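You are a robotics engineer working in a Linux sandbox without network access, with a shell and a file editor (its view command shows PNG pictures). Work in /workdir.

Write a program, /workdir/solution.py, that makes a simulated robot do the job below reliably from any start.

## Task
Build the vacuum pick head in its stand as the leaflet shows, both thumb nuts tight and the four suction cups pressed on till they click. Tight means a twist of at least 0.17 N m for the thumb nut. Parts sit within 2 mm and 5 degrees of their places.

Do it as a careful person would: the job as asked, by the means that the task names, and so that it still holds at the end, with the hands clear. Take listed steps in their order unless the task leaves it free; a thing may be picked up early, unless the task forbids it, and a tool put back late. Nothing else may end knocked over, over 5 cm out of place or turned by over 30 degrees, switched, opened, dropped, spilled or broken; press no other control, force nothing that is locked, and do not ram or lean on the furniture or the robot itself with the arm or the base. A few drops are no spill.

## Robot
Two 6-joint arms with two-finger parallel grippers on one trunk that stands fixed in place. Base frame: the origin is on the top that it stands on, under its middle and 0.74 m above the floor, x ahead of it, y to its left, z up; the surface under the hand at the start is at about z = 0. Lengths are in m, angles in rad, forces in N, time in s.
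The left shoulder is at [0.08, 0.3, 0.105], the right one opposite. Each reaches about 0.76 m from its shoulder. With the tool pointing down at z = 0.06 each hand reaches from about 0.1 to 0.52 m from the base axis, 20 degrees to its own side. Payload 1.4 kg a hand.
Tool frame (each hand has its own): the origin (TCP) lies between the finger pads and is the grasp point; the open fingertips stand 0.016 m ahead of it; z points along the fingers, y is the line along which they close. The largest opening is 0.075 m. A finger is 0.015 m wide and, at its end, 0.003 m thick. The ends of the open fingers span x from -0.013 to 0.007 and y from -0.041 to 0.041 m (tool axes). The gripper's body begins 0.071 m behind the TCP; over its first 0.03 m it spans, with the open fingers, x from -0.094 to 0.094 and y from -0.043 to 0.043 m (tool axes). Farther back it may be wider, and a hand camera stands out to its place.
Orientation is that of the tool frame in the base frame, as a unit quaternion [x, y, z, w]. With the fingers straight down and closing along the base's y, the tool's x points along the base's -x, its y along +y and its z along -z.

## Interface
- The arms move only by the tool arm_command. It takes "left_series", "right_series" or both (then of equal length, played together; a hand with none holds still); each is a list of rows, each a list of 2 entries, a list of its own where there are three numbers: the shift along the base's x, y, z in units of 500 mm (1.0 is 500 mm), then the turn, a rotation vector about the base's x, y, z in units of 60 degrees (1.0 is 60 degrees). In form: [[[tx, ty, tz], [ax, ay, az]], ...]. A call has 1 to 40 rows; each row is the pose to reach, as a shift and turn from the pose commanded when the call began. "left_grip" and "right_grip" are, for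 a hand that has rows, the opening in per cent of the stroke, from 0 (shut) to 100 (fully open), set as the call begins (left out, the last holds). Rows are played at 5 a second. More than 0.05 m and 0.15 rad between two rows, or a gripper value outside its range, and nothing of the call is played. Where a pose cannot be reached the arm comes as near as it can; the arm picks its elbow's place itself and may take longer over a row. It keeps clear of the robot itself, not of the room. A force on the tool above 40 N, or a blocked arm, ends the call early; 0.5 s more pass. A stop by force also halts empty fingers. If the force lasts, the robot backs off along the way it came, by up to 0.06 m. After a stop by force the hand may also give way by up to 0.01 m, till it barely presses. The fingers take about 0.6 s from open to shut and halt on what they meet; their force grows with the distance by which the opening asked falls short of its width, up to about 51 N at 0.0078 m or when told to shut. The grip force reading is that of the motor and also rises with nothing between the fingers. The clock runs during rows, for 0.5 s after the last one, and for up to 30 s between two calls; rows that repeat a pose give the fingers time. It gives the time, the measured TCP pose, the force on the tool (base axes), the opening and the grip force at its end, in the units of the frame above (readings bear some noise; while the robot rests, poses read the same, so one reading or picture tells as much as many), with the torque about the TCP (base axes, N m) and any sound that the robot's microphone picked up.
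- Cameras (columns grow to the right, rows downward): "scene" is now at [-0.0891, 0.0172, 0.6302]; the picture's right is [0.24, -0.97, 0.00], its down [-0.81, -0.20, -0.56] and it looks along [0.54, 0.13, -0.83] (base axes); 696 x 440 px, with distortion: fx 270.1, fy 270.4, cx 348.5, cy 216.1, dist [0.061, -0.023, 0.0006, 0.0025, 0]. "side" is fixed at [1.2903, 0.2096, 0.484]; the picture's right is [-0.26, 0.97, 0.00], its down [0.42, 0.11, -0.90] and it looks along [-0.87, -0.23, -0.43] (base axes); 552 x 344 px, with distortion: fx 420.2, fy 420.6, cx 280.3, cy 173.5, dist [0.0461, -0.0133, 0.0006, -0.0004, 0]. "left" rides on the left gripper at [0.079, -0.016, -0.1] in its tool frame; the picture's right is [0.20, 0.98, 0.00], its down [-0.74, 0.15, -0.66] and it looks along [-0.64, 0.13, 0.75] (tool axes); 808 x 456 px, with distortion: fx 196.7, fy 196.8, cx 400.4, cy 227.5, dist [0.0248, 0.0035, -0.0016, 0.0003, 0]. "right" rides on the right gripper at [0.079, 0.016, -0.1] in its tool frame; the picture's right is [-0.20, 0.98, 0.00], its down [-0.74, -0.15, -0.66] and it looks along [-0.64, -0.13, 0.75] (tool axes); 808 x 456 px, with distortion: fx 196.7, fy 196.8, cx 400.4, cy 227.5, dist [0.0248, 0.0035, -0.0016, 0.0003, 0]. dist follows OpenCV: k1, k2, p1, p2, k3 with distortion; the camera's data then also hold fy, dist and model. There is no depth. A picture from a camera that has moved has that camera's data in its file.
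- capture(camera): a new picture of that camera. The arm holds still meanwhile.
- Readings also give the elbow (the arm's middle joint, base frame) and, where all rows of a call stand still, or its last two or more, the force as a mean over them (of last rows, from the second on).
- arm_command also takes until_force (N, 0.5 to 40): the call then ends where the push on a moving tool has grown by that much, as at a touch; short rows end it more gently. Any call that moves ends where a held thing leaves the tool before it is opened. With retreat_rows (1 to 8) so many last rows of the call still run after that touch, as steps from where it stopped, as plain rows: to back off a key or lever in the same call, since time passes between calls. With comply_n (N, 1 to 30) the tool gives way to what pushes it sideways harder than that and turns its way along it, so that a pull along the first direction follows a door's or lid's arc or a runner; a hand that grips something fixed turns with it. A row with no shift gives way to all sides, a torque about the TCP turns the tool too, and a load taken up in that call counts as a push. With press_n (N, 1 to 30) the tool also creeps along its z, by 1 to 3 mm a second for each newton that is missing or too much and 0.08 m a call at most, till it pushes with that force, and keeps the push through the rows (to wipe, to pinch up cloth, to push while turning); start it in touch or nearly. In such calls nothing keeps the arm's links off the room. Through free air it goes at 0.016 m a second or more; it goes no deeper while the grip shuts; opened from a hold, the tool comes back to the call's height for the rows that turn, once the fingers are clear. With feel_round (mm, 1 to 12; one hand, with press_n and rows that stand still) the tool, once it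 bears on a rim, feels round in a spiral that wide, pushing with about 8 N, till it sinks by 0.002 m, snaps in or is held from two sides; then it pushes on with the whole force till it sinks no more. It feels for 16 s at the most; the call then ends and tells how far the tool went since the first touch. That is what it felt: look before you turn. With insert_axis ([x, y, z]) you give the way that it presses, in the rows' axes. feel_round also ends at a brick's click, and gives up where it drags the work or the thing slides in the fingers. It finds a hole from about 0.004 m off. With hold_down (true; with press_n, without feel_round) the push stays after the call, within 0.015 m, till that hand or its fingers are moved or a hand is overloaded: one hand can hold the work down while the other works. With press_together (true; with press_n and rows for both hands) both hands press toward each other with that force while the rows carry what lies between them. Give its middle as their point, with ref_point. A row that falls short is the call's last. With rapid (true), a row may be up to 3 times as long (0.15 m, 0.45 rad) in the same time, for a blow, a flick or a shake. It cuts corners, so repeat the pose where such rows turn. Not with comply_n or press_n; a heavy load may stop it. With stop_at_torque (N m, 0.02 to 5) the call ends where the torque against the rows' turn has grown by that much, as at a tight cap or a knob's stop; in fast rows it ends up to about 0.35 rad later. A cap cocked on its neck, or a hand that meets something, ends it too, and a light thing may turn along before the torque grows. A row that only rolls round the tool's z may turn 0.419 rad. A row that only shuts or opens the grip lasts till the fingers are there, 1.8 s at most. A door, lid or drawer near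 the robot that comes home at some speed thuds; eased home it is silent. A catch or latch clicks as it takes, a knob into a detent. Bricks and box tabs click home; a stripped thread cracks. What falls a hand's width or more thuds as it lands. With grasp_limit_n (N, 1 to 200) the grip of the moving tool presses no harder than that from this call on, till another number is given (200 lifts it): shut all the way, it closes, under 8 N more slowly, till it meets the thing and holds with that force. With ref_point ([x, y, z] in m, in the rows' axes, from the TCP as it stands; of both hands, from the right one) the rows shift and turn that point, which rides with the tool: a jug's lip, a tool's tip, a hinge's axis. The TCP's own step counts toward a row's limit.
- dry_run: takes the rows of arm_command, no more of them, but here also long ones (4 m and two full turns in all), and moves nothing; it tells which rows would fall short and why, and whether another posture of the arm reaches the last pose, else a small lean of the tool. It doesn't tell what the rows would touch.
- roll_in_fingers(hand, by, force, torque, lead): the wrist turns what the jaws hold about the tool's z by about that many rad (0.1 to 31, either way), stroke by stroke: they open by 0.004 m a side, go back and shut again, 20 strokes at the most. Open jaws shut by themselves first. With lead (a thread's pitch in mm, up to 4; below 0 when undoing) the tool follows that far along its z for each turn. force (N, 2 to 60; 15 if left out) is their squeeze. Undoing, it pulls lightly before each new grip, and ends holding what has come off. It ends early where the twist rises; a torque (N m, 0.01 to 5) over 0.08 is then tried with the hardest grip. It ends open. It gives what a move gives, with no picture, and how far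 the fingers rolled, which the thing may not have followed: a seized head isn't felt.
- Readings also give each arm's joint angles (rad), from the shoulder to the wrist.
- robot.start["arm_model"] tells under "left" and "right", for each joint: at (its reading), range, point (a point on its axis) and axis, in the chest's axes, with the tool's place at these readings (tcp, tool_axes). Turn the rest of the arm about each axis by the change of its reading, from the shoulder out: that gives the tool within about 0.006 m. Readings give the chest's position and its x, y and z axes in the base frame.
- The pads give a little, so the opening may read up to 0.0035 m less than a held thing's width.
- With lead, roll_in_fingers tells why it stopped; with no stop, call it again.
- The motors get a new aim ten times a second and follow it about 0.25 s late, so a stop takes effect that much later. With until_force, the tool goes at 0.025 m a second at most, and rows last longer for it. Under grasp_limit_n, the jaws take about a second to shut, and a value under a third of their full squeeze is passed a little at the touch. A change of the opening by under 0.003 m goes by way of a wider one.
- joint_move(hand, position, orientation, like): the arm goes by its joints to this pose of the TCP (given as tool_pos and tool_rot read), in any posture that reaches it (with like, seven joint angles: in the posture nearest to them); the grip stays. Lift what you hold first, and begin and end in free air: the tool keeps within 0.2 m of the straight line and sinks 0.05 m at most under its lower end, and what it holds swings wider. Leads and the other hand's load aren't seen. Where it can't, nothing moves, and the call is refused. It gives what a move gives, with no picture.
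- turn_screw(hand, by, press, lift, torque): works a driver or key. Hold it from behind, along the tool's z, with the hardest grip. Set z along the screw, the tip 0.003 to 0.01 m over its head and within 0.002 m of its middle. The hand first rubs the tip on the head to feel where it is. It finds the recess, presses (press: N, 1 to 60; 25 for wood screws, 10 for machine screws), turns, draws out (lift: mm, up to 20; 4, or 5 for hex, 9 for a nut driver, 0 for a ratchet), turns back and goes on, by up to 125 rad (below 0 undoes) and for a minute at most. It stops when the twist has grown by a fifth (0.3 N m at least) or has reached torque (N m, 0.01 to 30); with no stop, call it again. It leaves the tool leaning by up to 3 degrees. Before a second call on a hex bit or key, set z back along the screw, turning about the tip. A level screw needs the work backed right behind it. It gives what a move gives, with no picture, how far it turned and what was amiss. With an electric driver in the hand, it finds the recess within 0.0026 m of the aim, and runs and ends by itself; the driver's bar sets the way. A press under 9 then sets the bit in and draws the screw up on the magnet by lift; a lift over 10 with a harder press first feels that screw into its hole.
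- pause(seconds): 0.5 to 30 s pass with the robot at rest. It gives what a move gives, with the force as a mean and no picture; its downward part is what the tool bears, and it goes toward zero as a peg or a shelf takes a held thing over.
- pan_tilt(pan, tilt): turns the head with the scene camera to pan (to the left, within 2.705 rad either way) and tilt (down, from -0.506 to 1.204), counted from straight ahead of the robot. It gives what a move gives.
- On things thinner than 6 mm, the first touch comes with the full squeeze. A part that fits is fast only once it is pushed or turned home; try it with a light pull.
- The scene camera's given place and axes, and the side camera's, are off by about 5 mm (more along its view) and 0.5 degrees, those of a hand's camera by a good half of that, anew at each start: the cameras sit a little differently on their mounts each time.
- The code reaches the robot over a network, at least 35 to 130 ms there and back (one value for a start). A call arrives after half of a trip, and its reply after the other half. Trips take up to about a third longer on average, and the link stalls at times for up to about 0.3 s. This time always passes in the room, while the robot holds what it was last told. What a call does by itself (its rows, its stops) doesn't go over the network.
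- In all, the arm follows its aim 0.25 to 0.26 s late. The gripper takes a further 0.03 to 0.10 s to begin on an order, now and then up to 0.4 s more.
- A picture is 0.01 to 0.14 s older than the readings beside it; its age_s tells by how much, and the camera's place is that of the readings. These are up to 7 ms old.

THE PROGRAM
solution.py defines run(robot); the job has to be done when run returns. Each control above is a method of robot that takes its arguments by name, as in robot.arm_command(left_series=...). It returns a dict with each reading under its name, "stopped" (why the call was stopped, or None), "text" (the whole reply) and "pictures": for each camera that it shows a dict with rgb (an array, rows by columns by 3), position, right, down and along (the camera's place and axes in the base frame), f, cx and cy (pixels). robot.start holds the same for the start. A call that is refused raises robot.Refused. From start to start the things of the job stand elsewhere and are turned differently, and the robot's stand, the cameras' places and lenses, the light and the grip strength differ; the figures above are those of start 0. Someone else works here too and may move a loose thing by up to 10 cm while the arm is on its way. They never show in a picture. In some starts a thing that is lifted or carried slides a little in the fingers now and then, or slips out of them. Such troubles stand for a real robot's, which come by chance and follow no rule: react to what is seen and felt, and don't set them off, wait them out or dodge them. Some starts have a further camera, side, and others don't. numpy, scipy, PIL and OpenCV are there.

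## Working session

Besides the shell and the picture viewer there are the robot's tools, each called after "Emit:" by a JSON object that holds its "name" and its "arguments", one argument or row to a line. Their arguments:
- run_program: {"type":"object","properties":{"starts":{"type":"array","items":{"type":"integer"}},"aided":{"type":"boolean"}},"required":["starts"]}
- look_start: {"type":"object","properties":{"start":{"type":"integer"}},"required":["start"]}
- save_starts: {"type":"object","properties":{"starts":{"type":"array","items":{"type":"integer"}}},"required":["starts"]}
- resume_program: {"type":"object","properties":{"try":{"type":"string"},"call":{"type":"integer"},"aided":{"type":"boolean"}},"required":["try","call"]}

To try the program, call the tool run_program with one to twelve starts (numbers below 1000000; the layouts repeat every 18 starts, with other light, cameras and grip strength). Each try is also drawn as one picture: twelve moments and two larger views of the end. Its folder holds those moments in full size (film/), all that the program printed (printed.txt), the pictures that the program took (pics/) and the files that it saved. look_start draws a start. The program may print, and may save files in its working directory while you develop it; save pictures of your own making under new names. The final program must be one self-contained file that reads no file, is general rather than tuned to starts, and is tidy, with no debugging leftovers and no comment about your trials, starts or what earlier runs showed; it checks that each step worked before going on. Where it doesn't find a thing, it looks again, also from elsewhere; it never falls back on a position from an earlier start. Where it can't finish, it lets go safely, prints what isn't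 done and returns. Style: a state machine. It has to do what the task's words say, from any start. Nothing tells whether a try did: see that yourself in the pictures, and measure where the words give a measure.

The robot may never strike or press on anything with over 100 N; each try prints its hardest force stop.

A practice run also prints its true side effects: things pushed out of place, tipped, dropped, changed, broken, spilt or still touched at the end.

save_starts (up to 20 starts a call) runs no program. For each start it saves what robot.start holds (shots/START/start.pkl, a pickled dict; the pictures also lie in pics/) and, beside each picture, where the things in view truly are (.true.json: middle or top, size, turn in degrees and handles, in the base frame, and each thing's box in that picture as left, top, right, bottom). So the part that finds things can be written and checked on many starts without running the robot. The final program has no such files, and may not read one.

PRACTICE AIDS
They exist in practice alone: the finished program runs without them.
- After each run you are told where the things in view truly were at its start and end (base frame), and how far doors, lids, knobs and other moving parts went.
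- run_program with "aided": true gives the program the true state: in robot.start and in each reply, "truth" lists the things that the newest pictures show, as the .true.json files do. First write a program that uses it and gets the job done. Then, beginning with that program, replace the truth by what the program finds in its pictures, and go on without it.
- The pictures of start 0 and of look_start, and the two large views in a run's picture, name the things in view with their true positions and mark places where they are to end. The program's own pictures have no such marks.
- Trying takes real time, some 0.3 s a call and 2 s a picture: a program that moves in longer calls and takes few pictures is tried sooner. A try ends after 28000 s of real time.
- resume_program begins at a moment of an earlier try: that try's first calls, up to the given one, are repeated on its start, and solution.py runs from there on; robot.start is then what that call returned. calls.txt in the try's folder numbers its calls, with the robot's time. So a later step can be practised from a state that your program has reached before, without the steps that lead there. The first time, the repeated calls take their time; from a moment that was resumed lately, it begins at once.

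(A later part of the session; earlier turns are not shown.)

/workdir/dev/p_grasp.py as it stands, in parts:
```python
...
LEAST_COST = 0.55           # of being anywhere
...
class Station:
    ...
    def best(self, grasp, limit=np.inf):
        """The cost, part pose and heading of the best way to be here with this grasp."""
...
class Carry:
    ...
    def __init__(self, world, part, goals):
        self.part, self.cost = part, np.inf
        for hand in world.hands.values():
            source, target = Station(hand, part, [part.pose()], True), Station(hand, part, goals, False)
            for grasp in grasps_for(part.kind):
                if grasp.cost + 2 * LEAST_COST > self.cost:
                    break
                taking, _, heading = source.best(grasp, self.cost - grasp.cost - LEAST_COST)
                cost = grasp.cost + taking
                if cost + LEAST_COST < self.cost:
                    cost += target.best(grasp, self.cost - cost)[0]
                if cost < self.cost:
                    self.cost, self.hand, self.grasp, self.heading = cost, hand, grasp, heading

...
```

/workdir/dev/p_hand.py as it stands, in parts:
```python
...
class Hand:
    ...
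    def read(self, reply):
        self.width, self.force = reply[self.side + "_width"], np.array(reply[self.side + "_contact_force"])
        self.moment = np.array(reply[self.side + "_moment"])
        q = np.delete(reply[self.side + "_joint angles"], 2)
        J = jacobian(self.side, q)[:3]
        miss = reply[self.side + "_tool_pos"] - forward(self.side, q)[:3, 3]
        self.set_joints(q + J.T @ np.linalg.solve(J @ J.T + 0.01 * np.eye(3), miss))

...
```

```bash
cd /workdir/dev; cat build.py dev_tail.py mock.py fake.py lib.py; ls /workdir /workdir/* | head -80
```

```text
import sys,re,glob
a=dict(x.split('=') for x in sys.argv[1:] if '=' in x)
src=open('/workdir/dev/p_head.py').read() if glob.glob('/workdir/dev/p_head.py') else ''
for p in open('/workdir/dev/parts.txt').read().split(): src+=open(f'/workdir/dev/{p}.py').read().strip('\n')+'\n\n\n'
src=src.rstrip('\n')+'\n'
if 'final' not in sys.argv:
    res=None
    if 'ck' in a:
        run,n=a['ck'].split(':');res=(glob.glob(f'/workdir/runs/{run}*/ck{int(n):04d}.pkl')[0],int(n));print(res)
    src+=f"\n_RESUME={res!r}\n_STOP={a.get('stop')!r}\n_OVERLAY={a.get('ov','1')=='1'}\n_HOOK=None\n"
    tail=open('/workdir/dev/dev_tail.py').read()
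    if 'quiet' not in a or a['quiet']=='1':
        tail+='''
_out=open('trace.txt','w');_print=print
def print(*a,**k):
    _print(*a,file=_out,flush=True)
    if not str(a[0]).startswith(' ') and not str(a[0]).startswith(('=== ','carry','seated','strokes','nut at')) or str(a[0]).startswith('=== END'): _print(*a)
'''
    src+=tail
    if 'hook' in a: src+='\n'+open('/workdir/dev/'+a['hook']).read()+'\n_HOOK=hook\n'
open('/workdir/solution.py','w').write(src);compile(src,'solution.py','exec');print(len(src.split('\n')),'lines')

# ================= development only =================
import sys as _sys, time as _time, pickle as _pickle, traceback as _tb
_sys.path.insert(0, '/workdir/dev')
import ckpt as _ck
np.set_printoptions(precision=3, suppress=True, linewidth=220)
def _f(v, k=1000, n=1): return '[' + ' '.join(f'{x*k:.{n}f}' for x in np.ravel(v)) + ']'
class _Robot:
    def __init__(s, r, n): s.r, s.start, s.Refused, s.n, s.truth, s.t, s.log = r, r.start, r.Refused, n, None, 0, []
    def __getattr__(s, name):
        def f(**k):
            rep = getattr(s.r, name)(**k); s.n += 1
            s.truth = rep.get('truth', s.truth); s.t = rep.get('time', s.t)
            s.log.append((s.n, name, k, {a: b for a, b in rep.items() if a not in ('pictures', 'truth', 'arm_model')}))
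            extra = [l for l in rep['text'].split('\n') if not l.startswith(('left_', 'right_', 'time', 'chest', 'head', 'truth', 'Picture', 'picture', 'ok', 'OK', 'stops so far')) and 'joints allow' not in l and l.strip()]
            if name != 'capture' and (rep['stopped'] or extra): print(f'  #{s.n} {name} !!', rep['stopped'], str(extra)[:400])
            return rep
        return f
_send = Hand.send
def send(self, aims, width=None, **o):
    q0 = self.q.copy(); ok = _send(self, aims, width, **o); r = self.world.robot
    print(f'  #{r.n} t{r.t:.0f} {self.side[0]} n{len(aims)} p{_f(self.pose()[:3,3])} dq{_f(self.q-q0,n=0)} lag{_f(self.aim-self.q,n=0)} F{_f(self.force,1,0)} w{self.width*1000:.1f}' + (f' {({k:v for k,v in o.items() if "series" not in k})}' if o else ''))
    return ok
Hand.send = send
_move = Hand.move
def move(self, T, *a, **o):
    ok = _move(self, T, *a, **o); d = difference(self.pose(), T)
    print(f'      miss{_f(d[:3])} {_f(d[3:],1/DEG)}'); return ok
Hand.move = move
_nudge = Hand.nudge
def nudge(self, T, points, *a, **o):
    b = self.miss(T, points); ok = _nudge(self, T, points, *a, **o)
    print(f'      nudge{_f(b)} -> {_f(self.miss(T, points))} {_f(difference(self.pose(), T)[3:],1/DEG)}'); return ok
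Hand.nudge = nudge
_NAMES = {'bar': 'vacuum bar', 'plate': 'keeper plate', 'stem': 'cup stem', 'cup': 'suction cup', 'nut': 'thumb nut', 'block': 'stem block', 'board': 'peg board'}
_MID = {'bar': 11, 'plate': 4, 'stem': 15.5, 'cup': 11, 'nut': 8, 'block': 10, 'board': 8}
def _truth(world, t):
    T = world.robot.truth; T = T['things'] if isinstance(T, dict) else T
    if not T or t.kind not in _NAMES: return ''
    c = apply(t.pose(), (0, 0, _MID[t.kind] * MM)); m = [x for x in T if x['name'] == _NAMES[t.kind]]
    if not m: return ''
    x = min(m, key=lambda x: norm(x['centre'] - c))
    return f" true{_f(x['centre'],n=0)} yaw{x['yaw']} tilt{x['tilt']} err{_f(c-x['centre'])}"
_look = World.look
def look(self, hand, thing=None, *a, **k):
    p0 = hand.pose(); t0 = _time.process_time(); ok = _look(self, hand, thing, *a, **k); s = self.sight; d = difference(hand.pose(), p0); fit = s.fit; n = self.robot.n
    sup = ' '.join(f'{t.kind[:2]}{s.support(t):.1f}' for i, t in enumerate(s.things) if fit.share[fit.owner == i].sum() > 12 and norm(t.pose()[:3,3]-hand.pose()[:3,3]) < .13)
    print(f'  #{n} LOOK {hand.side[0]} {ok} sup{fit.support()[0]:.2f} z{fit.surprise:.1f} jump{_f(d[:3])}{_f(d[3:],1/DEG)} {sup} cpu{_time.process_time()-t0:.1f}')
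    t = thing or hand.held
    if t is not None:
        print(f'      {"held" if t is hand.held else "sees"} {t.kind} s{s.support(t):.2f} at{_f(t.pose()[:3,3])} up{_f(t.pose()[:2,2],1/DEG)} yaw{yaw_of(t.pose())/DEG:.1f} x{_f(self.belief.x[t.slot])}' + _truth(self, t))
    if _OVERLAY and len(fit.owner):
        im = cv2.resize(s.view.rgb, None, fx=2, fy=2, interpolation=cv2.INTER_CUBIC).clip(0, 255).astype(np.uint8)
        for uv, f in zip(fit.outline.pixels(fit.x), fit.found):
            cv2.circle(im, tuple((((uv + .5) * 2 - .5) * 16).round().astype(int).tolist()), 11, (0, 255, 0) if f else (255, 0, 0), -1, cv2.LINE_AA, 4)
        cv2.imwrite(f'ov{n:04d}.jpg', im[:700, 300:1316][::-1, ::-1, ::-1], [cv2.IMWRITE_JPEG_QUALITY, 88])
    return ok
World.look = look
def run(robot):
    r = _Robot(robot, _RESUME[1] if _RESUME else 0); _ck.G.update(globals()); _ck.G['_robot'] = r; t0 = _time.time()
    r.truth = robot.start.get('truth')
    if _RESUME: job, state = _ck.load(_RESUME[0])
    else: job, state = Job(r), 'prepare'
    try:
        if _HOOK: state = _HOOK(job, state)
        while state and state != _STOP:
            print(f'=== {state} #{r.n} t{r.t:.0f} real{_time.time()-t0:.0f}'); _ck.save((job, state), f'ck{r.n:04d}.pkl')
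            state = job.step(state) if hasattr(job, 'step') else getattr(job, state)()
        print(f'=== END {state} #{r.n} t{r.t:.0f} real{_time.time()-t0:.0f}'); _ck.save((job, state), f'ck{r.n:04d}.pkl')
    except Exception: print(_tb.format_exc())
    for h in job.world.hands.values(): print(' ', h.side, 'foot', _f(job.world.belief.x[h.foot_slot]), 'off', _f(job.world.belief.x[h.offset_slot]), 'lag', _f(h.lag.state.T, n=0))
    _pickle.dump(r.log, open('log.pkl', 'wb'))
# a kinematic stand-in for the robot: finds Python errors and planning failures without the simulator
exec(open('/workdir/dev/lib.py').read());exec(open('/workdir/dev/fake.py').read())
import traceback
VERB='-v' in sys.argv
_p=print
def print(*a,**k):
    if VERB or not str(a[0]).startswith((' ','seated','nut at','carry','strokes')): _p(*a,**k)
    elif a[0]=='carry': _p(f'{a[1][:2]}{a[2][0]}{a[3]:.1f}p{a[5]}',end=' ')
    elif a[0]=='strokes': _p(f'T{a[1][0]}p{a[2]}:{a[3]-a[4]}',end=' ')
ROWS=[0,0]
def send(self,aims,width=None,**o):
    ROWS[0]+=len(aims)+3
    w=self.world;w.reply={'text':'click','stopped':None}
    if width is not None: self.width=width if width>0 else (JOB.carry.grasp.width if STATE[0]=='take' else .023)
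    self.aim=aims[-1];return True
def follow(self,path,hold=2,learn=True,effort=None,width=None,**o):
    self.send(list(path)+[path[-1]]*hold,width)
    if STATE[0] in('insert','press') and effort is not None:
        old=self.q;self.q=path[-1];d=JOB.heights().min()
        if d<0: self.q=self.joints_to(shifted(self.pose(),-d*UP),0)
    elif 'stop_at_torque' in o and JOB.clearance()<0: return False
    elif effort is None: self.q=path[-1]
    return True
def look(self,*a,**k): ROWS[1]+=1;return True
Hand.send=send;Hand.follow=follow;World.look=look;Hand.take_command=lambda s:None
for s in [int(a) for a in sys.argv[1:] if a!='-v']:
    w=fake_world(s);w.robot.Refused=KeyError;JOB=Job.__new__(Job);r=FakeRobot();r.start=start(s);Job.__init__(JOB,r);JOB.world=w;t=time.time();ROWS[:]=0,0
    for h in w.hands.values(): h.q=PARKED[h.side].copy();h.aim=h.q
    STATE=['choose'];_p(s,end=': ')
    try:
        while STATE[0]: last=STATE[0];STATE[0]=JOB.step(STATE[0])
    except Exception: traceback.print_exc()
    _p('END',last,f'cpu{time.time()-t:.0f} move{ROWS[0]/5:.0f} looks{ROWS[1]}',flush=True)
STAND={9:(.195,.07,-90),13:(.195,.07,-90),14:(.195,.07,-90),2:(.4,.265,-135),3:(.4,.265,-135),4:(.4,.265,-135),5:(.4,.265,-135),8:(.4,.265,-135),12:(.4,.265,-135),15:(.4,.265,-135),17:(.4,.265,-135),7:(.33,.335,-135),
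 0:(.52,.045,180),1:(.52,.045,180),6:(.52,.045,180),10:(.52,.045,180),11:(.47,.105,180),16:(.47,.105,180)}
LEAF={9:(.55,-.04,-90),13:(.555,0,-91),14:(.56,0.01,-82),2:(.623,-.011,224),4:(.537,-.024,224),5:(.63,.015,240),8:(.6,0,217),12:(.554,-.062,236),15:(.736,.093,237)}
class FakeRobot: pass
def fake_world(s,park=True):
    r=FakeRobot();r.start=start(s);w=World(r);z=np.zeros(6)
    def add(kind,x,y,yaw):
        t=w.add(kind,None,flat_pose(x,y,yaw*DEG),z)
        for k,a,h in LOADS[kind]: w.add(k,t,place(a,h),z)
    add('stand',*STAND[s]);N={'leaflet':'leaflet','keeper plate':'plate rest','vacuum bar':'bar rest','stem block':'block','peg board':'board','thumb nut':'nut'}
    for t in truth(s):
        if t['name'] in N: add(N[t['name']],*t['centre'][:2],t['yaw'])
    if not w.one('leaflet'): add('leaflet',*LEAF[s])
    if not w.one('board'): add('board',.215,.035,39)
    if park:
        for h in w.hands.values(): h.q=np.array([-1.0,-0.9,2.3,0.3,1.57,0])
    return w
import sys,os,glob,pickle,json,time
sys.path.insert(0,'/workdir/dev')
from util import load_pic,montage,crop
PARTS=[l.strip() for l in open('/workdir/dev/parts.txt') if l.strip()]
for _p in PARTS:
    exec(compile(open(f'/workdir/dev/{_p}.py').read(),f'/workdir/dev/{_p}.py','exec'))
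np.set_printoptions(precision=4,suppress=True,linewidth=200)
def truth(s):
    T={}
    for f in glob.glob(f'/workdir/shots/{s}/pics/*.true.json'):
        for t in json.load(open(f))['things']: T[(t['name'],tuple(t['centre']))]=t
    return list(T.values())
def start(s): return pickle.load(open(f'/workdir/shots/{s}/start.pkl','rb'))
def load_ck(run,n):
    import ckpt;ckpt.G.update(globals());ckpt.G['_robot']=None
    return ckpt.load(glob.glob(f'/workdir/runs/{run}*/ck{n:04d}.pkl')[0])
/workdir/solution.py

/workdir:
dev
pics
runs
shots
solution.py
start0

/workdir/dev:
D.json
__pycache__
armerr.py
ba.py
ba0.pkl
ba1.pkl
ba2.py
base0.py
base1.py
build.py
ckpt.py
dev_tail.py
dims.py
fake.py
fing.py
fing2.py
h_cal.py
h_dry.py
h_nut.py
h_press.py
h_prof.py
h_step.py
lib.py
mock.py
models.py
old
ortho.py
ov.py
p_arm.py
p_fit.py
p_geom.py
p_grasp.py
p_hand.py
p_job.py
p_plan.py
p_shape.py
p_survey.py
p_things.py
p_view.py
p_world.py
parts.txt
t_c.py
t_cal.py
t_cal2.py
t_dry.py
t_dry2.py
t_far.py
t_far2.py
t_plan.py
t_prof.py
t_reach.py
t_step.py
t_step2.py
t_step3.py
t_stroke.py
t_survey.py
t_wall.py
t_way.py
util.py

/workdir/pics:
a.png
b.png
c.png
d.png
m0.png
m1.png
med_left.png
med_right.png
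```

```bash
cd /workdir/dev; python3 - <<'E'
s=open('p_grasp.py').read()
s=s.replace("""                if cost + LEAST_COST < self.cost:
                    cost += target.best(grasp, self.cost - cost)[0]
                if cost < self.cost:
""","""                cost += target.best(grasp, self.cost - cost)[0] if cost + LEAST_COST < self.cost else np.inf
                if cost < self.cost:
""")
open('p_grasp.py','w').write(s)
E
export OMP_NUM_THREADS=1
(python3 mock.py 0 1 2 3 4 5 6 7 8 > /tmp/m1.txt 2>&1 &) ; python3 mock.py 9 10 11 12 13 14 15 16 17 > /tmp/m2.txt 2>&1; sleep 20; cat /tmp/m1.txt /tmp/m2.txt
```

```text
0: bal7.5p65 stl2.4p45 stl2.2p40 stl2.1p40 stl2.1p30 pll5.0p50 nul2.0p25 Tlp20:160 nul4.0p45 Tlp50:45 Tlp20:160 cul2.7p50 cul2.5p45 cul2.3p40 cul2.3p35 END finish cpu63 move986 looks155
1: bar4.6p59 stl2.5p45 stl2.2p45 stl2.1p40 stl2.2p35 pll7.9p45 nul2.0p25 Tlp20:160 nul4.2p45 Tlp50:45 Tlp20:160 cul2.8p50 cul2.6p45 cul2.4p40 cul2.1p35 END finish cpu63 move1015 looks158
2: bal2.8p56 stl1.6p20 stl1.9p20 stl1.9p25 stl1.8p20 pll4.5p35 nul1.8p10 Tlp5:170 nul3.5p-20 Tlp10:170 Tlp5:170 cul1.7p15 cul1.8p15 cul1.7p10 cul1.6p10 END finish cpu37 move847 looks153
3: bal2.4p50 stl1.6p20 stl1.9p20 stl1.9p25 stl1.8p20 pll2.6p30 nul1.8p10 Tlp5:170 nul2.1p15 Tlp10:170 Tlp5:170 cul1.7p15 cul1.8p15 cul1.7p10 cul1.6p10 END finish cpu41 move845 looks153
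4: bal2.1p40 stl1.6p20 stl1.9p20 stl1.8p20 stl1.8p25 pll2.2p30 nul1.7p10 Tlp5:170 nul2.1p15 Tlp10:170 Tlp5:170 cul1.6p15 cul1.7p15 cul1.7p10 cul1.6p10 END finish cpu41 move848 looks153
5: bal2.3p50 stl1.7p20 stl1.9p20 stl1.9p15 stl1.7p15 pll2.5p25 nul1.8p10 Tlp5:170 nul2.6p30 Tlp10:170 Tlp5:170 cul1.7p15 cul1.8p15 cul1.7p10 cul1.6p10 END finish cpu41 move844 looks153
6: bar5.6p65 stl2.5p45 stl2.3p45 stl2.1p40 stl2.0p30 pll4.2p50 nul2.2p25 Tlp20:160 nul3.9p45 Tlp50:45 Tlp20:160 cul2.8p50 cul2.6p45 cul2.4p40 cul2.4p35 END finish cpu55 move1000 looks157
7: bal3.2p59 stl1.6p10 stl1.7p25 stl1.7p15 stl1.5p15 pll2.4p40 nul2.6p0 Tlp5:170 nul3.0p-5 Tlp5:170 Tlp5:170 cul1.5p10 cul1.6p10 cul1.6p10 cul2.1p10 END finish cpu47 move866 looks155
8: bal4.8p62 stl1.7p20 stl1.9p20 stl1.9p20 stl1.8p30 pll2.2p30 nul1.9p10 Tlp5:170 nul2.0p15 Tlp10:170 Tlp5:170 cul1.7p15 cul1.8p15 cul1.7p10 cul1.6p10 END finish cpu40 move844 looks153
9: bal1.1p10 str1.8p25 str1.8p20 str1.7p15 str1.5p15 pll1.8p10 nur1.8p10 Tlp5:170 nul3.0p40 Tlp5:170 Tlp5:170 cur2.1p25 cur2.0p20 cur2.0p15 cur1.8p10 END finish cpu56 move910 looks155
10: bar5.0p65 stl2.6p45 stl2.5p40 stl2.3p40 stl2.0p30 pll7.2p50 nul2.0p30 Tlp20:160 nul3.9p45 Tlp50:45 Tlp20:160 cul2.8p50 cul2.6p45 cul2.4p40 cul2.1p35 END finish cpu64 move995 looks155
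11: bal8.4p50 stl2.1p35 stl2.0p35 stl2.0p30 stl2.2p20 pll3.3p50 nul1.9p10 Tlp10:170 nul2.9p40 Tlp40:110 Tlp10:170 cul2.3p35 cul2.1p30 cul2.0p25 cul1.8p25 END finish cpu47 move868 looks154
12: bal6.7p50 stl1.7p20 stl1.9p20 stl1.9p20 stl1.8p20 pll2.1p20 nul1.8p10 Tlp5:170 nul2.0p15 Tlp10:170 Tlp5:170 cul1.7p15 cul1.8p15 cul1.7p10 cul1.6p10 END finish cpu41 move847 looks153
13: bal1.1p10 str1.8p20 str1.8p20 str1.7p15 str1.5p15 pll1.7p10 nur1.7p10 Tlp5:170 nul2.3p20 Tlp5:170 Tlp5:170 cul1.9p20 cur2.0p20 cur1.9p15 cur1.7p10 END finish cpu55 move911 looks156
14: bal1.1p10 str1.8p25 str1.8p25 str1.7p20 str1.5p15 pll2.5p5 nur2.3p5 Tlp5:170 nur3.8p-25 Tlp5:170 Tlp5:170 cul2.0p20 cur1.9p20 cur1.8p15 cur1.6p10 END finish cpu55 move947 looks157
15: bal2.6p56 stl1.8p25 stl2.0p20 stl1.9p15 stl1.7p15 pll2.5p40 nul1.8p10 Tlp5:170 nul3.0p30 Tlp10:170 Tlp5:170 cul1.7p15 cul1.8p15 cul1.7p10 cul1.7p10 END finish cpu41 move844 looks153
16: bal7.9p62 stl2.1p35 stl2.0p35 stl1.9p35 stl1.7p25 pll2.6p45 nul1.8p10 Tlp10:170 nul2.9p40 Tlp40:110 Tlp10:170 cul2.4p35 cul2.2p30 cul2.1p30 cul1.9p20 END finish cpu51 move863 looks154
17: bal6.7p62 stl1.6p20 stl1.9p20 stl1.9p25 stl1.8p20 pll2.1p15 nul1.7p10 Tlp5:170 nul2.2p10 Tlp10:170 Tlp5:170 cul1.7p15 cul1.8p15 cul1.7p10 cul1.6p10 END finish cpu30 move847 looks153
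```

```bash
cd /workdir/dev; python3 build.py
```

```text
1882 lines
```

Emit:
{"name": "run_program", "arguments": {
  "starts": [9,3,0,11,17,1],
  "aided": true
}}

```text
start 9: the program ran to its end; ended at 424 s after 221 calls; force stops 0; side effects: none; picture: runs/019_start9/film.png
truly, at the start (base frame, m): vacuum bar middle [0.377, 0.284, 0.045], turned -91.0 degrees; keeper plate middle [0.233, 0.31, 0.018], turned -93.0 degrees; cup stem middle [0.298, -0.146, 0.036], turned -81.0 degrees; cup stem middle [0.306, -0.196, 0.036], turned -81.0 degrees; cup stem middle [0.315, -0.245, 0.036], turned -81.0 degrees; cup stem middle [0.323, -0.294, 0.036], turned -81.0 degrees; suction cup middle [0.23, -0.203, 0.021], turned -101.0 degrees; suction cup middle [0.221, -0.252, 0.021], turned -101.0 degrees; suction cup middle [0.211, -0.301, 0.021], turned -101.0 degrees; suction cup middle [0.202, -0.35, 0.021], turned -101.0 degrees; thumb nut middle [0.136, -0.106, 0.008], turned 31.0 degrees; thumb nut middle [0.03, -0.183, 0.008], turned 2.0 degrees; bar rest middle [0.377, 0.284, 0.017], turned -91.0 degrees; stem block middle [0.31, -0.22, 0.01], turned -81.0 degrees; plate rest middle [0.233, 0.31, 0.007], turned -93.0 degrees; peg board middle [0.216, -0.277, 0.008], turned -101.0 degrees
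truly, at the end (base frame, m): vacuum bar middle [0.195, 0.07, 0.056], turned 90.0 degrees; keeper plate middle [0.195, 0.07, 0.075], turned 90.0 degrees; cup stem middle [0.195, 0.023, 0.083], turned -26.0 degrees; cup stem middle [0.195, 0.054, 0.083], turned -14.0 degrees; cup stem middle [0.195, 0.086, 0.083], turned -3.0 degrees; cup stem middle [0.194, 0.118, 0.083], turned -12.0 degrees; suction cup middle [0.23, -0.203, 0.021], turned -101.0 degrees; suction cup middle [0.221, -0.252, 0.021], turned -101.0 degrees; suction cup middle [0.211, -0.301, 0.021], turned -101.0 degrees; suction cup middle [0.202, -0.35, 0.021], turned -101.0 degrees; thumb nut middle [0.136, -0.106, 0.008], turned 31.0 degrees; thumb nut middle [0.03, -0.183, 0.008], turned 2.0 degrees; peg board middle [0.216, -0.277, 0.008], turned -101.0 degrees; stem block middle [0.31, -0.221, 0.01], turned -80.0 degrees; plate rest middle [0.233, 0.31, 0.007], turned -93.0 degrees
take: the arm can't get there
=== END None #221 t424 real829

start 3: the program ran to its end; ended at 1112 s after 518 calls; force stops 0; side effects: head cup3 is still touched; picture: runs/019_start3/film.png
truly, at the start (base frame, m): vacuum bar middle [0.654, 0.398, 0.045], turned -149.0 degrees; keeper plate middle [0.521, 0.525, 0.018], turned -113.0 degrees; cup stem middle [0.388, 0.082, 0.036], turned -118.0 degrees; cup stem middle [0.365, 0.038, 0.036], turned -118.0 degrees; cup stem middle [0.341, -0.006, 0.036], turned -118.0 degrees; cup stem middle [0.318, -0.051, 0.036], turned -118.0 degrees; suction cup middle [0.27, 0.085, 0.021], turned -141.0 degrees; suction cup middle [0.231, 0.053, 0.021], turned -141.0 degrees; suction cup middle [0.193, 0.021, 0.021], turned -141.0 degrees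; suction cup middle [0.154, -0.01, 0.021], turned -141.0 degrees; thumb nut middle [0.13, 0.152, 0.008], turned -64.0 degrees; thumb nut middle [0.048, 0.134, 0.008], turned -30.0 degrees; plate rest middle [0.521, 0.525, 0.007], turned -113.0 degrees; bar rest middle [0.654, 0.398, 0.017], turned -149.0 degrees; stem block middle [0.353, 0.016, 0.01], turned -118.0 degrees; leaflet middle [0.639, 0.064, 0.133], turned -135.0 degrees
truly, at the end (base frame, m): vacuum bar middle [0.4, 0.265, 0.056], turned -135.0 degrees; keeper plate middle [0.4, 0.266, 0.075], turned -135.0 degrees; cup stem middle [0.366, 0.232, 0.083], turned -57.0 degrees; cup stem middle [0.388, 0.254, 0.083], turned -35.0 degrees; cup stem middle [0.411, 0.277, 0.083], turned -34.0 degrees; cup stem middle [0.433, 0.299, 0.082], turned -64.0 degrees; suction cup middle [0.27, 0.085, 0.021], turned -141.0 degrees; suction cup middle [0.231, 0.054, 0.021], turned -141.0 degrees; suction cup middle [0.192, 0.022, 0.021], turned -141.0 degrees; suction cup middle [0.433, 0.299, 0.114], turned -68.0 degrees; thumb nut middle [0.462, 0.327, 0.087], turned -92.0 degrees; thumb nut middle [0.337, 0.203, 0.087], turned 75.0 degrees; bar rest middle [0.654, 0.398, 0.017], turned -149.0 degrees; plate rest middle [0.521, 0.525, 0.007], turned -113.0 degrees; leaflet middle [0.639, 0.064, 0.133], turned -135.0 degrees; stem block middle [0.353, 0.016, 0.01], turned -118.0 degrees
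press: the cup doesn't click
=== END None #518 t1112 real2409

start 0: the program ran to its end; ended at 92 s after 41 calls; force stops 1, the hardest at 41 N; side effects: head bar is still touched; picture: runs/019_start0/film.png
truly, at the start (base frame, m): vacuum bar middle [0.77, 0.018, 0.045], turned -180.0 degrees; keeper plate middle [0.71, 0.205, 0.018], turned -144.0 degrees; cup stem middle [0.291, -0.096, 0.036], turned -160.0 degrees; cup stem middle [0.244, -0.113, 0.036], turned -160.0 degrees; cup stem middle [0.197, -0.13, 0.036], turned -160.0 degrees; cup stem middle [0.15, -0.147, 0.036], turned -160.0 degrees; suction cup middle [0.274, 0.011, 0.021], turned -167.0 degrees; suction cup middle [0.226, -0.001, 0.021], turned -167.0 degrees; suction cup middle [0.177, -0.012, 0.021], turned -167.0 degrees; suction cup middle [0.128, -0.023, 0.021], turned -167.0 degrees; thumb nut middle [0.312, 0.145, 0.008], turned -114.0 degrees; thumb nut middle [0.208, 0.099, 0.008], turned -52.0 degrees; stem block middle [0.221, -0.121, 0.01], turned -160.0 degrees; leaflet middle [0.595, -0.322, 0.133], turned 180.0 degrees; peg board middle [0.201, -0.006, 0.008], turned -167.0 degrees; plate rest middle [0.71, 0.205, 0.007], turned -144.0 degrees
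truly, at the end (base frame, m): vacuum bar middle [0.509, 0.033, 0.089], turned 178.0 degrees; keeper plate middle [0.71, 0.205, 0.018], turned -144.0 degrees; cup stem middle [0.291, -0.096, 0.036], turned -160.0 degrees; cup stem middle [0.244, -0.113, 0.036], turned -160.0 degrees; cup stem middle [0.197, -0.13, 0.036], turned -160.0 degrees; cup stem middle [0.15, -0.147, 0.036], turned -160.0 degrees; suction cup middle [0.274, 0.011, 0.021], turned -167.0 degrees; suction cup middle [0.226, -0.001, 0.021], turned -167.0 degrees; suction cup middle [0.177, -0.012, 0.021], turned -167.0 degrees; suction cup middle [0.128, -0.023, 0.021], turned -167.0 degrees; thumb nut middle [0.312, 0.145, 0.008], turned -114.0 degrees; thumb nut middle [0.208, 0.099, 0.008], turned -52.0 degrees; peg board middle [0.201, -0.006, 0.008], turned -167.0 degrees; stem block middle [0.221, -0.121, 0.01], turned -160.0 degrees; plate rest middle [0.71, 0.205, 0.007], turned -144.0 degrees; bar rest middle [0.77, 0.018, 0.017], turned -180.0 degrees
insert: stopped in row 3 (left hand): the force on the tool passed its limit at 41 N (the readings are from after the stop); the commanded pose is now the measured one
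=== END None #41 t92 real195

start 11: the program ran to its end; ended at 74 s after 30 calls; force stops 0; side effects: head bar is still touched; picture: runs/019_start11/film.png
truly, at the start (base frame, m): vacuum bar middle [0.739, 0.022, 0.045], turned 144.0 degrees; keeper plate middle [0.694, 0.201, 0.018], turned 148.0 degrees; cup stem middle [0.209, -0.094, 0.036], turned 174.0 degrees; cup stem middle [0.16, -0.089, 0.036], turned 174.0 degrees; cup stem middle [0.11, -0.084, 0.036], turned 174.0 degrees; cup stem middle [0.06, -0.079, 0.036], turned 174.0 degrees; suction cup middle [0.333, -0.004, 0.021], turned 156.0 degrees; suction cup middle [0.288, 0.017, 0.021], turned 156.0 degrees; suction cup middle [0.242, 0.037, 0.021], turned 156.0 degrees; suction cup middle [0.197, 0.058, 0.021], turned 156.0 degrees; thumb nut middle [0.223, 0.239, 0.008], turned -129.0 degrees; thumb nut middle [0.11, 0.071, 0.008], turned -122.0 degrees; leaflet middle [0.528, -0.225, 0.133], turned -177.0 degrees; peg board middle [0.265, 0.027, 0.008], turned 156.0 degrees; plate rest middle [0.694, 0.201, 0.007], turned 148.0 degrees; stem block middle [0.135, -0.086, 0.01], turned 174.0 degrees
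truly, at the end (base frame, m): vacuum bar middle [0.489, 0.065, 0.062], turned 174.0 degrees; keeper plate middle [0.694, 0.201, 0.018], turned 148.0 degrees; cup stem middle [0.209, -0.094, 0.036], turned 174.0 degrees; cup stem middle [0.16, -0.089, 0.036], turned 174.0 degrees; cup stem middle [0.11, -0.084, 0.036], turned 174.0 degrees; cup stem middle [0.06, -0.079, 0.036], turned 174.0 degrees; suction cup middle [0.333, -0.004, 0.021], turned 156.0 degrees; suction cup middle [0.288, 0.017, 0.021], turned 156.0 degrees; suction cup middle [0.242, 0.037, 0.021], turned 156.0 degrees; suction cup middle [0.197, 0.058, 0.021], turned 156.0 degrees; thumb nut middle [0.223, 0.239, 0.008], turned -129.0 degrees; thumb nut middle [0.11, 0.071, 0.008], turned -122.0 degrees; peg board middle [0.265, 0.027, 0.008], turned 156.0 degrees; stem block middle [0.135, -0.086, 0.01], turned 174.0 degrees; leaflet middle [0.528, -0.225, 0.133], turned -177.0 degrees; plate rest middle [0.694, 0.201, 0.007], turned 148.0 degrees
insert: the bar isn't where it was thought to be
=== END None #30 t74 real163

start 17: the program ran to its end; ended at 156 s after 104 calls; force stops 0; side effects: head bar is still touched; picture: runs/019_start17/film.png
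truly, at the start (base frame, m): vacuum bar middle [0.738, 0.375, 0.045], turned -111.0 degrees; keeper plate middle [0.429, 0.504, 0.018], turned -111.0 degrees; cup stem middle [0.365, 0.064, 0.036], turned -116.0 degrees; cup stem middle [0.344, 0.019, 0.036], turned -116.0 degrees; cup stem middle [0.322, -0.026, 0.036], turned -116.0 degrees; cup stem middle [0.3, -0.07, 0.036], turned -116.0 degrees; suction cup middle [0.283, 0.091, 0.021], turned -132.0 degrees; suction cup middle [0.249, 0.054, 0.021], turned -132.0 degrees; suction cup middle [0.216, 0.017, 0.021], turned -132.0 degrees; suction cup middle [0.183, -0.02, 0.021], turned -132.0 degrees; thumb nut middle [0.2, 0.107, 0.008], turned -85.0 degrees; thumb nut middle [0.172, 0.197, 0.008], turned -36.0 degrees; plate rest middle [0.429, 0.504, 0.007], turned -111.0 degrees; stem block middle [0.333, -0.003, 0.01], turned -116.0 degrees; peg board middle [0.233, 0.035, 0.008], turned -132.0 degrees; leaflet middle [0.578, -0.074, 0.133], turned -119.0 degrees
truly, at the end (base frame, m): vacuum bar middle [0.398, 0.265, 0.066], turned -135.0 degrees; keeper plate middle [0.429, 0.504, 0.018], turned -111.0 degrees; cup stem middle [0.365, 0.064, 0.036], turned -116.0 degrees; cup stem middle [0.344, 0.019, 0.036], turned -116.0 degrees; cup stem middle [0.322, -0.026, 0.036], turned -116.0 degrees; cup stem middle [0.3, -0.07, 0.036], turned -116.0 degrees; suction cup middle [0.283, 0.091, 0.021], turned -132.0 degrees; suction cup middle [0.249, 0.054, 0.021], turned -132.0 degrees; suction cup middle [0.216, 0.017, 0.021], turned -132.0 degrees; suction cup middle [0.183, -0.02, 0.021], turned -132.0 degrees; thumb nut middle [0.2, 0.107, 0.008], turned -85.0 degrees; thumb nut middle [0.172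, 0.197, 0.008], turned -36.0 degrees; peg board middle [0.233, 0.035, 0.008], turned -132.0 degrees; stem block middle [0.333, -0.003, 0.01], turned -116.0 degrees; plate rest middle [0.429, 0.504, 0.007], turned -111.0 degrees; leaflet middle [0.578, -0.074, 0.133], turned -119.0 degrees
insert: the bar doesn't go into its seat
=== END None #104 t156 real334

start 1: the program ran to its end; ended at 95 s after 46 calls; force stops 0; side effects: head bar is still touched; picture: runs/019_start1/film.png
truly, at the start (base frame, m): vacuum bar middle [0.727, -0.02, 0.045], turned -165.0 degrees; keeper plate middle [0.807, 0.17, 0.018], turned -160.0 degrees; cup stem middle [0.254, -0.093, 0.036], turned -150.0 degrees; cup stem middle [0.211, -0.118, 0.036], turned -150.0 degrees; cup stem middle [0.167, -0.143, 0.036], turned -150.0 degrees; cup stem middle [0.124, -0.168, 0.036], turned -150.0 degrees; suction cup middle [0.335, 0.034, 0.021], turned -173.0 degrees; suction cup middle [0.285, 0.027, 0.021], turned -173.0 degrees; suction cup middle [0.236, 0.021, 0.021], turned -173.0 degrees; suction cup middle [0.186, 0.014, 0.021], turned -173.0 degrees; thumb nut middle [0.291, 0.145, 0.008], turned -79.0 degrees; thumb nut middle [0.244, 0.209, 0.008], turned -55.0 degrees; leaflet middle [0.621, -0.266, 0.133], turned 174.0 degrees; peg board middle [0.26, 0.024, 0.008], turned -173.0 degrees; stem block middle [0.189, -0.13, 0.01], turned -150.0 degrees; plate rest middle [0.807, 0.17, 0.007], turned -160.0 degrees
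truly, at the end (base frame, m): vacuum bar middle [0.528, 0.055, 0.067], turned 180.0 degrees; keeper plate middle [0.807, 0.17, 0.018], turned -160.0 degrees; cup stem middle [0.254, -0.093, 0.036], turned -150.0 degrees; cup stem middle [0.211, -0.118, 0.036], turned -150.0 degrees; cup stem middle [0.167, -0.143, 0.036], turned -150.0 degrees; cup stem middle [0.124, -0.168, 0.036], turned -150.0 degrees; suction cup middle [0.335, 0.034, 0.021], turned -173.0 degrees; suction cup middle [0.285, 0.027, 0.021], turned -173.0 degrees; suction cup middle [0.236, 0.021, 0.021], turned -173.0 degrees; suction cup middle [0.186, 0.014, 0.021], turned -173.0 degrees; thumb nut middle [0.291, 0.145, 0.008], turned -79.0 degrees; thumb nut middle [0.244, 0.209, 0.008], turned -55.0 degrees; peg board middle [0.26, 0.024, 0.008], turned -173.0 degrees; bar rest middle [0.727, -0.02, 0.017], turned -165.0 degrees; leaflet middle [0.621, -0.266, 0.133], turned 174.0 degrees; stem block middle [0.189, -0.13, 0.01], turned -150.0 degrees
insert: the hand doesn't come to its place
=== END None #46 t95 real202
```

```bash
cd /workdir/runs/019_start3; grep -n "===\|twist\|stroke\|nut at\|!!" trace.txt | sed -n '25,140p' | cut -c1-200
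```

```text
330:=== bring #149 t263 real544
338:=== insert #153 t273 real563
386:=== release #173 t299 real617
396:=== choose #178 t306 real630
398:=== take #178 t306 real631
427:=== bring #193 t329 real668
435:=== insert #197 t337 real684
497:=== release #221 t365 real743
507:=== choose #226 t373 real767
509:=== take #226 t373 real769
528:=== bring #236 t396 real811
536:=== insert #240 t407 real836
563:=== release #250 t421 real869
573:=== choose #255 t428 real885
574:=== reach_nut #255 t428 real885
575:strokes left 5 40 -130 -115
585:=== screw #260 t440 real903
590:   stroke True 170 6.86
595:   stroke True 169 6.27
604:   stroke True 170 5.69
611:   stroke True 170 5.1
618:   stroke True 170 4.5
623:   stroke True 170 3.91
630:   stroke True 170 3.32
635:   stroke True 170 2.73
642:   stroke True 170 2.13
647:   stroke True 170 1.54
654:   stroke True 169 0.93
659:   stroke True 37 0.8
662:=== leave_nut #316 t650 real1348
670:nut at 0.81
671:=== choose #321 t656 real1363
673:=== take #321 t656 real1365
692:=== bring #331 t681 real1404
700:=== insert #335 t692 real1425
723:=== release #343 t701 real1456
733:=== choose #348 t708 real1477
734:=== reach_nut #348 t708 real1477
735:strokes left 10 89 -81 39
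749:=== screw #355 t719 real1495
754:   stroke True 170 7.14
761:   stroke True 171 6.55
770:   stroke True 170 5.99
775:   stroke True 170 5.4
784:   stroke True 169 4.86
793:   stroke True 170 4.27
804:   stroke True 170 3.72
809:   stroke True 170 3.13
816:   stroke True 170 2.59
823:   stroke True 170 2.0
832:   stroke True 170 1.41
837:   stroke True 170 0.82
840:=== tighten #418 t935 real2083
845:   stroke True 170 0.24
849:  #426 arm_command !! stopped in row 10 (left hand): the torque grew by the amount asked; the commanded pose is now the measured one ['stopped in row 10 (left hand): the torque grew by the amount 
851:   stroke False 49 0.07
858:   twist 0.05 -0.0
860:   twist 0.1 0.0
862:   twist 0.15 0.0
864:   twist 0.2 0.0
866:   twist 0.25 0.0
868:   twist 0.3 0.1
870:   twist 0.35 0.1
872:   twist 0.4 0.4
874:   twist 0.4 0.5
875:=== leave_nut #439 t980 real2177
885:nut at 0.0
886:=== choose #445 t986 real2187
887:=== reach_nut #445 t986 real2187
888:strokes left 5 40 -130 -115
900:=== tighten #453 t1003 real2211
905:   stroke True 168 0.83
909:  #461 arm_command !! stopped in row 8 (left hand): the torque grew by the amount asked; the commanded pose is now the measured one ['stopped in row 8 (left hand): the torque grew by the amount as
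911:   stroke False 44 0.68
916:   twist 0.05 0.0
918:   twist 0.1 0.0
920:   twist 0.15 0.0
922:   twist 0.2 0.0
924:   twist 0.25 0.1
926:   twist 0.3 0.1
928:   twist 0.35 0.2
930:   twist 0.4 0.4
932:   twist 0.4 0.4
933:=== leave_nut #473 t1052 real2284
941:nut at 0.68
942:=== choose #478 t1056 real2292
944:=== take #478 t1056 real2293
965:=== bring #490 t1075 real2322
973:=== insert #494 t1085 real2341
1001:  #507 arm_command !! None ['heard: snap']
1011:=== press #509 t1102 real2381
1040:=== recover #518 t1112 real2409
1041:=== END None #518 t1112 real2409
```

```bash
cd /workdir/runs/019_start3; n=$(grep -n "=== take" trace.txt | tail -1 | cut -d: -f1); tail -n +$n trace.txt | cut -c1-230
```

```text
=== take #478 t1056 real2293
  #480 t1064 l n21 p[159.5 -21.8 97.0] dq[828 100 -29 -348 81 1566] lag[2 7 -11 -5 8 7] F[0 5 -1] w31.5
  #481 LOOK l True sup0.93 z6.9 jump[0.4 0.8 -0.0][0.0 0.2 0.2] bo1.0 cu0.9 cu0.9 cpu0.6
      sees cup s0.87 at[149.0 -10.2 10.0] up[0.0 0.0] yaw38.6 x[-0.1 0.0 0.0 0.0 0.0 0.0] true[154 -10 21] yaw-141.0 tilt0 err[-5.0 -0.2 -0.0]
  #482 t1066 l n6 p[147.9 -6.8 54.2] dq[27 -23 199 -164 9 24] lag[5 -18 11 -17 6 5] F[3 -6 1] w31.5
      miss[-0.8 2.5 -0.6] [0.6 0.1 0.3]
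  #483 LOOK l True sup0.95 z2.0 jump[0.5 0.1 -0.3][0.0 0.0 -0.0] bo1.0 cu0.9 cu0.9 cu0.9 cpu0.5
      sees cup s0.89 at[149.3 -10.1 10.0] up[0.0 0.0] yaw38.6 x[-0.1 0.0 0.0 0.0 0.0 0.0] true[154 -10 21] yaw-141.0 tilt0 err[-4.7 -0.1 -0.0]
  #484 t1068 l n2 p[148.9 -8.5 52.7] dq[2 3 2 -11 2 0] lag[2 17 7 -13 4 4] F[-0 1 2] w31.5
      nudge[-0.6 2.7 2.1] -> [-0.1 0.8 0.9] [0.2 0.0 0.2]
  #485 t1070 l n5 p[148.2 -9.0 34.1] dq[4 18 57 -80 -3 -7] lag[2 18 9 -11 -13 -16] F[0 0 3] w31.5
      miss[-0.8 0.3 0.4] [-0.1 -0.1 -0.1]
  #486 LOOK l True sup0.94 z2.0 jump[0.5 0.3 0.5][-0.1 -0.1 -0.1] bo1.0 cu0.9 cu0.9 cu0.9 cpu0.5
      sees cup s0.90 at[149.4 -10.1 10.0] up[0.0 0.0] yaw38.6 x[-0.1 0.1 0.0 0.0 0.0 0.0] true[154 -10 21] yaw-141.0 tilt0 err[-4.6 -0.1 -0.0]
  #487 t1072 l n5 p[148.8 -8.9 34.0] dq[3 3 -1 0 2 -3] lag[2 16 9 -11 -13 -12] F[1 2 3] w18.9 {'grasp_limit_n': 25}
  #488 LOOK l True sup0.95 z1.6 jump[0.0 0.4 0.2][-0.0 -0.0 -0.1] bo1.0 cu0.9 cu0.9 cu0.9 cpu0.7
      sees cup s0.86 at[149.4 -10.1 10.0] up[0.0 0.0] yaw38.6 x[-0.1 0.1 0.0 0.0 0.0 0.0] true[154 -10 21] yaw-141.0 tilt0 err[-4.6 -0.1 -0.0]
  #489 t1075 l n6 p[148.3 -6.4 57.0] dq[-4 -28 -63 99 -3 -9] lag[-3 -18 -20 12 -10 -8] F[-1 -0 -4] w18.9
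      miss[-0.5 2.0 -2.1] [0.4 0.2 -0.3]
  #490 LOOK l True sup0.94 z4.0 jump[-0.2 -0.4 -0.3][-0.1 0.2 -0.0] bo1.0 cu0.8 cu0.9 cu0.9 cpu0.8
      held cup s0.84 at[148.6 -8.5 32.3] up[0.5 -1.0] yaw38.3 x[0.0 -0.2 -0.2 10.0 -4.6 0.3] true[152 -8 43] yaw-141.0 tilt1 err[-3.3 -0.7 0.3]
=== bring #490 t1075 real2322
  #491 t1082 l n27 p[431.4 298.3 153.1] dq[-1282 169 -573 405 22 -4] lag[0 -28 14 -12 7 9] F[8 -0 3] w18.9
  #492 LOOK l True sup0.77 z2.9 jump[-0.3 0.2 0.1][0.2 0.2 0.0] pl0.6 cu0.8 st0.8 st0.7 st0.7 st0.7 ba0.7 nu0.8 cpu0.8
      held cup s0.84 at[432.8 298.8 128.7] up[1.1 -0.4] yaw111.8 x[0.1 -0.1 -0.3 20.9 -7.8 0.5] true[433 301 139] yaw-68.0 tilt0 err[0.0 -2.3 0.7]
  #493 t1085 l n4 p[431.1 296.6 143.0] dq[7 -24 73 -67 -7 6] lag[5 -28 16 -13 -14 8] F[9 1 3] w18.9
      miss[0.5 0.4 -1.0] [0.0 0.2 0.0]
  #494 LOOK l True sup0.77 z2.5 jump[0.2 -0.4 -0.0][0.0 0.2 0.2] pl0.6 cu0.9 st0.8 st0.8 st0.7 st0.6 ba0.6 nu0.8 cpu0.9
      held cup s0.86 at[433.5 296.5 118.5] up[0.6 0.1] yaw111.9 x[0.1 -0.1 -0.4 25.9 -7.9 0.7] true[433 299 129] yaw-68.0 tilt1 err[0.6 -2.5 0.5]
=== insert #494 t1085 real2341
  #495 t1087 l n2 p[431.4 296.2 137.0] dq[2 12 7 -4 -1 1] lag[2 8 5 -5 -11 6] F[-5 1 -1] w18.9
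      nudge[0.6 0.2 1.9] -> [0.3 0.1 -4.2] [-0.1 1.5 0.2]
  #496 LOOK l True sup0.76 z3.1 jump[0.3 -0.6 0.6][-0.1 0.0 -0.0] pl0.6 cu0.8 st0.9 st0.7 st0.6 st0.6 ba0.7 nu0.8 cpu1.0
      held cup s0.81 at[433.6 295.7 113.0] up[1.5 0.2] yaw111.9 x[0.1 -0.2 -0.5 27.9 -7.3 0.7] true[434 299 124] yaw-68.0 tilt0 err[-0.1 -3.2 0.0]
  #497 t1089 l n2 p[431.6 295.8 138.5] dq[1 -5 4 -3 -1 -13] lag[2 -30 6 -6 -8 -10] F[4 1 -0] w18.9
      nudge[0.7 -0.4 -2.6] -> [0.7 -0.2 -1.7] [-0.2 1.3 -0.3]
  #498 t1090 l n2 p[431.6 295.8 138.7] dq[1 -0 -0 0 1 -0] lag[1 -33 6 -6 -8 -9] F[2 -0 -1] w18.9
      nudge[0.7 -0.2 -1.7] -> [0.7 -0.2 -1.5] [-0.2 1.3 -0.3]
  #499 t1091 l n2 p[431.4 295.8 140.2] dq[-1 -5 0 0 4 6] lag[3 -29 6 -6 10 12] F[4 0 0] w18.9
      nudge[0.7 -0.2 -1.5] -> [0.6 -0.2 0.0] [-0.2 1.1 -0.3]
  #500 t1092 l n2 p[431.4 295.6 140.1] dq[-0 0 0 -0 0 5] lag[3 -25 5 -6 12 9] F[4 0 -0] w18.9
      nudge[0.6 -0.2 0.0] -> [0.6 -0.4 -0.1] [-0.3 1.1 -0.0]
  #501 LOOK l True sup0.76 z2.2 jump[0.3 -0.4 -0.5][-0.0 0.3 0.0] pl0.6 cu0.7 st0.9 st0.8 st0.7 st0.5 ba0.6 nu0.8 cpu1.6
      held cup s0.73 at[433.7 295.3 115.0] up[1.3 0.4] yaw111.7 x[0.1 -0.2 -0.5 29.1 -6.7 0.7] true[434 299 126] yaw-68.0 tilt1 err[-0.1 -3.6 -0.0]
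  #502 t1094 l n2 p[431.3 296.0 139.8] dq[3 -5 6 -4 7 2] lag[1 -27 5 -6 9 6] F[3 0 -1] w18.9
      nudge[0.8 -0.7 -0.6] -> [0.4 0.2 -0.4] [-0.2 1.2 0.2]
  #503 LOOK l True sup0.77 z1.2 jump[0.5 -0.2 -0.0][0.0 0.2 -0.1] pl0.6 cu0.8 st0.8 st0.8 st0.7 st0.5 ba0.6 nu0.8 cpu1.2
      held cup s0.81 at[433.7 296.0 115.2] up[1.3 0.2] yaw111.8 x[0.1 -0.1 -0.4 29.3 -5.9 0.8] true[434 299 126] yaw-68.0 tilt1 err[-0.0 -3.0 0.2]
  #504 t1097 l n3 p[429.9 296.4 137.0] dq[4 -30 52 -43 7 -0] lag[5 -28 19 -20 9 -11] F[9 2 3] w18.9
      miss[-0.5 0.7 1.3] [0.0 0.1 0.1]
   push 0 [0. 0.] [9.9]
  #505 t1098 l n3 p[430.1 294.3 136.0] dq[6 -4 10 -10 -0 0] lag[1 -24 21 -20 -7 3] F[7 1 2] w18.9
      miss[-0.3 -1.4 3.0] [0.0 -0.2 -0.3]
   push 0 [0. 0.] [8.9]
  #506 t1099 l n3 p[430.3 295.3 131.1] dq[-6 9 6 -6 -1 2] lag[-7 13 25 -12 -13 10] F[0 -1 3] w18.9
      miss[-0.1 -0.4 -0.9] [0.0 0.4 -0.1]
   push 2 [0. 0.] [4.]
  #507 arm_command !! None ['heard: snap']
  #507 t1101 l n3 p[430.5 296.1 127.8] dq[-2 -5 20 -20 -1 -0] lag[-4 -20 25 -12 -13 11] F[7 -1 4] w18.9
      miss[0.1 0.4 0.7] [0.0 0.1 -0.0]
   push 2 [0. 0.] [0.7]
  #508 t1102 l n3 p[430.4 295.7 127.5] dq[5 -2 4 -3 -0 0] lag[1 -18 35 -21 -14 12] F[7 0 6] w18.9
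      miss[0.0 0.0 3.7] [0.0 -0.0 -0.1]
   push 2 [0. 0.] [0.4]
  #509 LOOK l True sup0.76 z2.1 jump[0.4 -0.1 0.5][0.1 0.1 0.1] pl0.6 cu0.8 st0.8 st0.7 st0.8 st0.6 ba0.6 nu0.8 cpu1.8
      held cup s0.76 at[433.1 295.9 103.6] up[0.2 -0.1] yaw111.7 x[0.2 0.0 -0.3 32.7 -6.0 0.9] true[433 299 114] yaw-68.0 tilt1 err[0.1 -3.1 0.6]
  depth [0.9]
=== press #509 t1102 real2381
  #510 t1105 l n2 p[430.0 295.6 127.6] dq[0 -8 12 -9 0 -2] lag[2 4 37 -3 -15 -9] F[7 -0 8] w18.9
      miss[-0.4 0.1 1.6] [0.0 0.0 0.0]
   push 6 (0, 0) [0.6]
  #511 t1106 l n2 p[430.2 295.6 126.2] dq[2 1 4 -5 0 -2] lag[-0 46 43 10 -15 -10] F[0 0 12] w18.9
      miss[-0.3 0.1 0.6] [0.0 0.1 0.0]
   push 9 (0, 0) [-0.8]
  #512 t1107 l n2 p[430.1 295.6 126.2] dq[1 -3 4 -3 -0 -2] lag[-0 46 54 16 -15 -9] F[3 0 14] w18.9
      miss[-0.4 0.0 2.0] [0.0 -0.1 -0.0]
   push 12 (0, 0) [-0.8]
  #513 t1108 l n2 p[429.8 295.6 125.4] dq[-2 -3 7 -5 -0 4] lag[-1 74 56 30 -15 6] F[3 1 18] w18.9
      miss[-0.7 0.0 1.3] [0.0 -0.2 -0.1]
   push 15 (0, 0) [-1.6]
  #514 t1108 l n2 p[429.7 295.6 125.1] dq[0 1 0 0 -0 0] lag[-2 85 65 36 -13 13] F[-0 1 19] w18.9
      miss[-0.8 0.0 1.6] [0.0 -0.1 -0.1]
   push 18 (0, 0) [-1.9]
  #515 t1110 l n2 p[429.7 295.6 124.6] dq[-1 1 1 -1 0 -0] lag[-1 95 78 42 -13 13] F[-1 1 20] w18.9
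      miss[-0.8 0.0 1.5] [0.0 -0.1 -0.1]
   push 21 (0, 0) [-2.5]
  #516 t1110 l n2 p[428.4 295.6 122.0] dq[-0 2 7 -1 0 -0] lag[-2 107 85 49 -12 13] F[0 0 25] w18.9
      miss[-2.1 0.1 -0.6] [0.0 0.4 -0.1]
   push 24 (0, 0) [-5.1]
  #517 t1111 l n2 p[428.2 295.6 118.6] dq[0 4 7 -6 2 2] lag[-2 117 100 47 -9 11] F[1 1 28] w18.9
      miss[-2.3 0.1 -1.3] [0.0 0.7 -0.0]
   push 27 (0, 0) [-8.4]
  #518 t1112 l n2 p[428.0 295.6 118.2] dq[1 -13 20 -19 1 0] lag[-1 123 104 56 -2 11] F[-0 1 28] w18.9
      miss[-2.5 0.1 1.6] [-0.0 -0.1 -0.0]
   push 30 (0, 0) [-8.8]
press: the cup doesn't click
=== recover #518 t1112 real2409
=== END None #518 t1112 real2409
  left foot [4.4 2.5 -0.2 3.7 -15.4 -0.2] off [8.2 11.9 0.6 18.7 -17.1 -20.9] lag [-0 -8 0 -0 -1 -0 0 1 1 0 0 -0]
  right foot [0.0 0.0 0.0 0.0 0.0 0.0] off [0.0 0.0 0.0 0.0 0.0 0.0] lag [-5 1 1 -1 -3 -0 -2 -0 1 1 -1 0]
```

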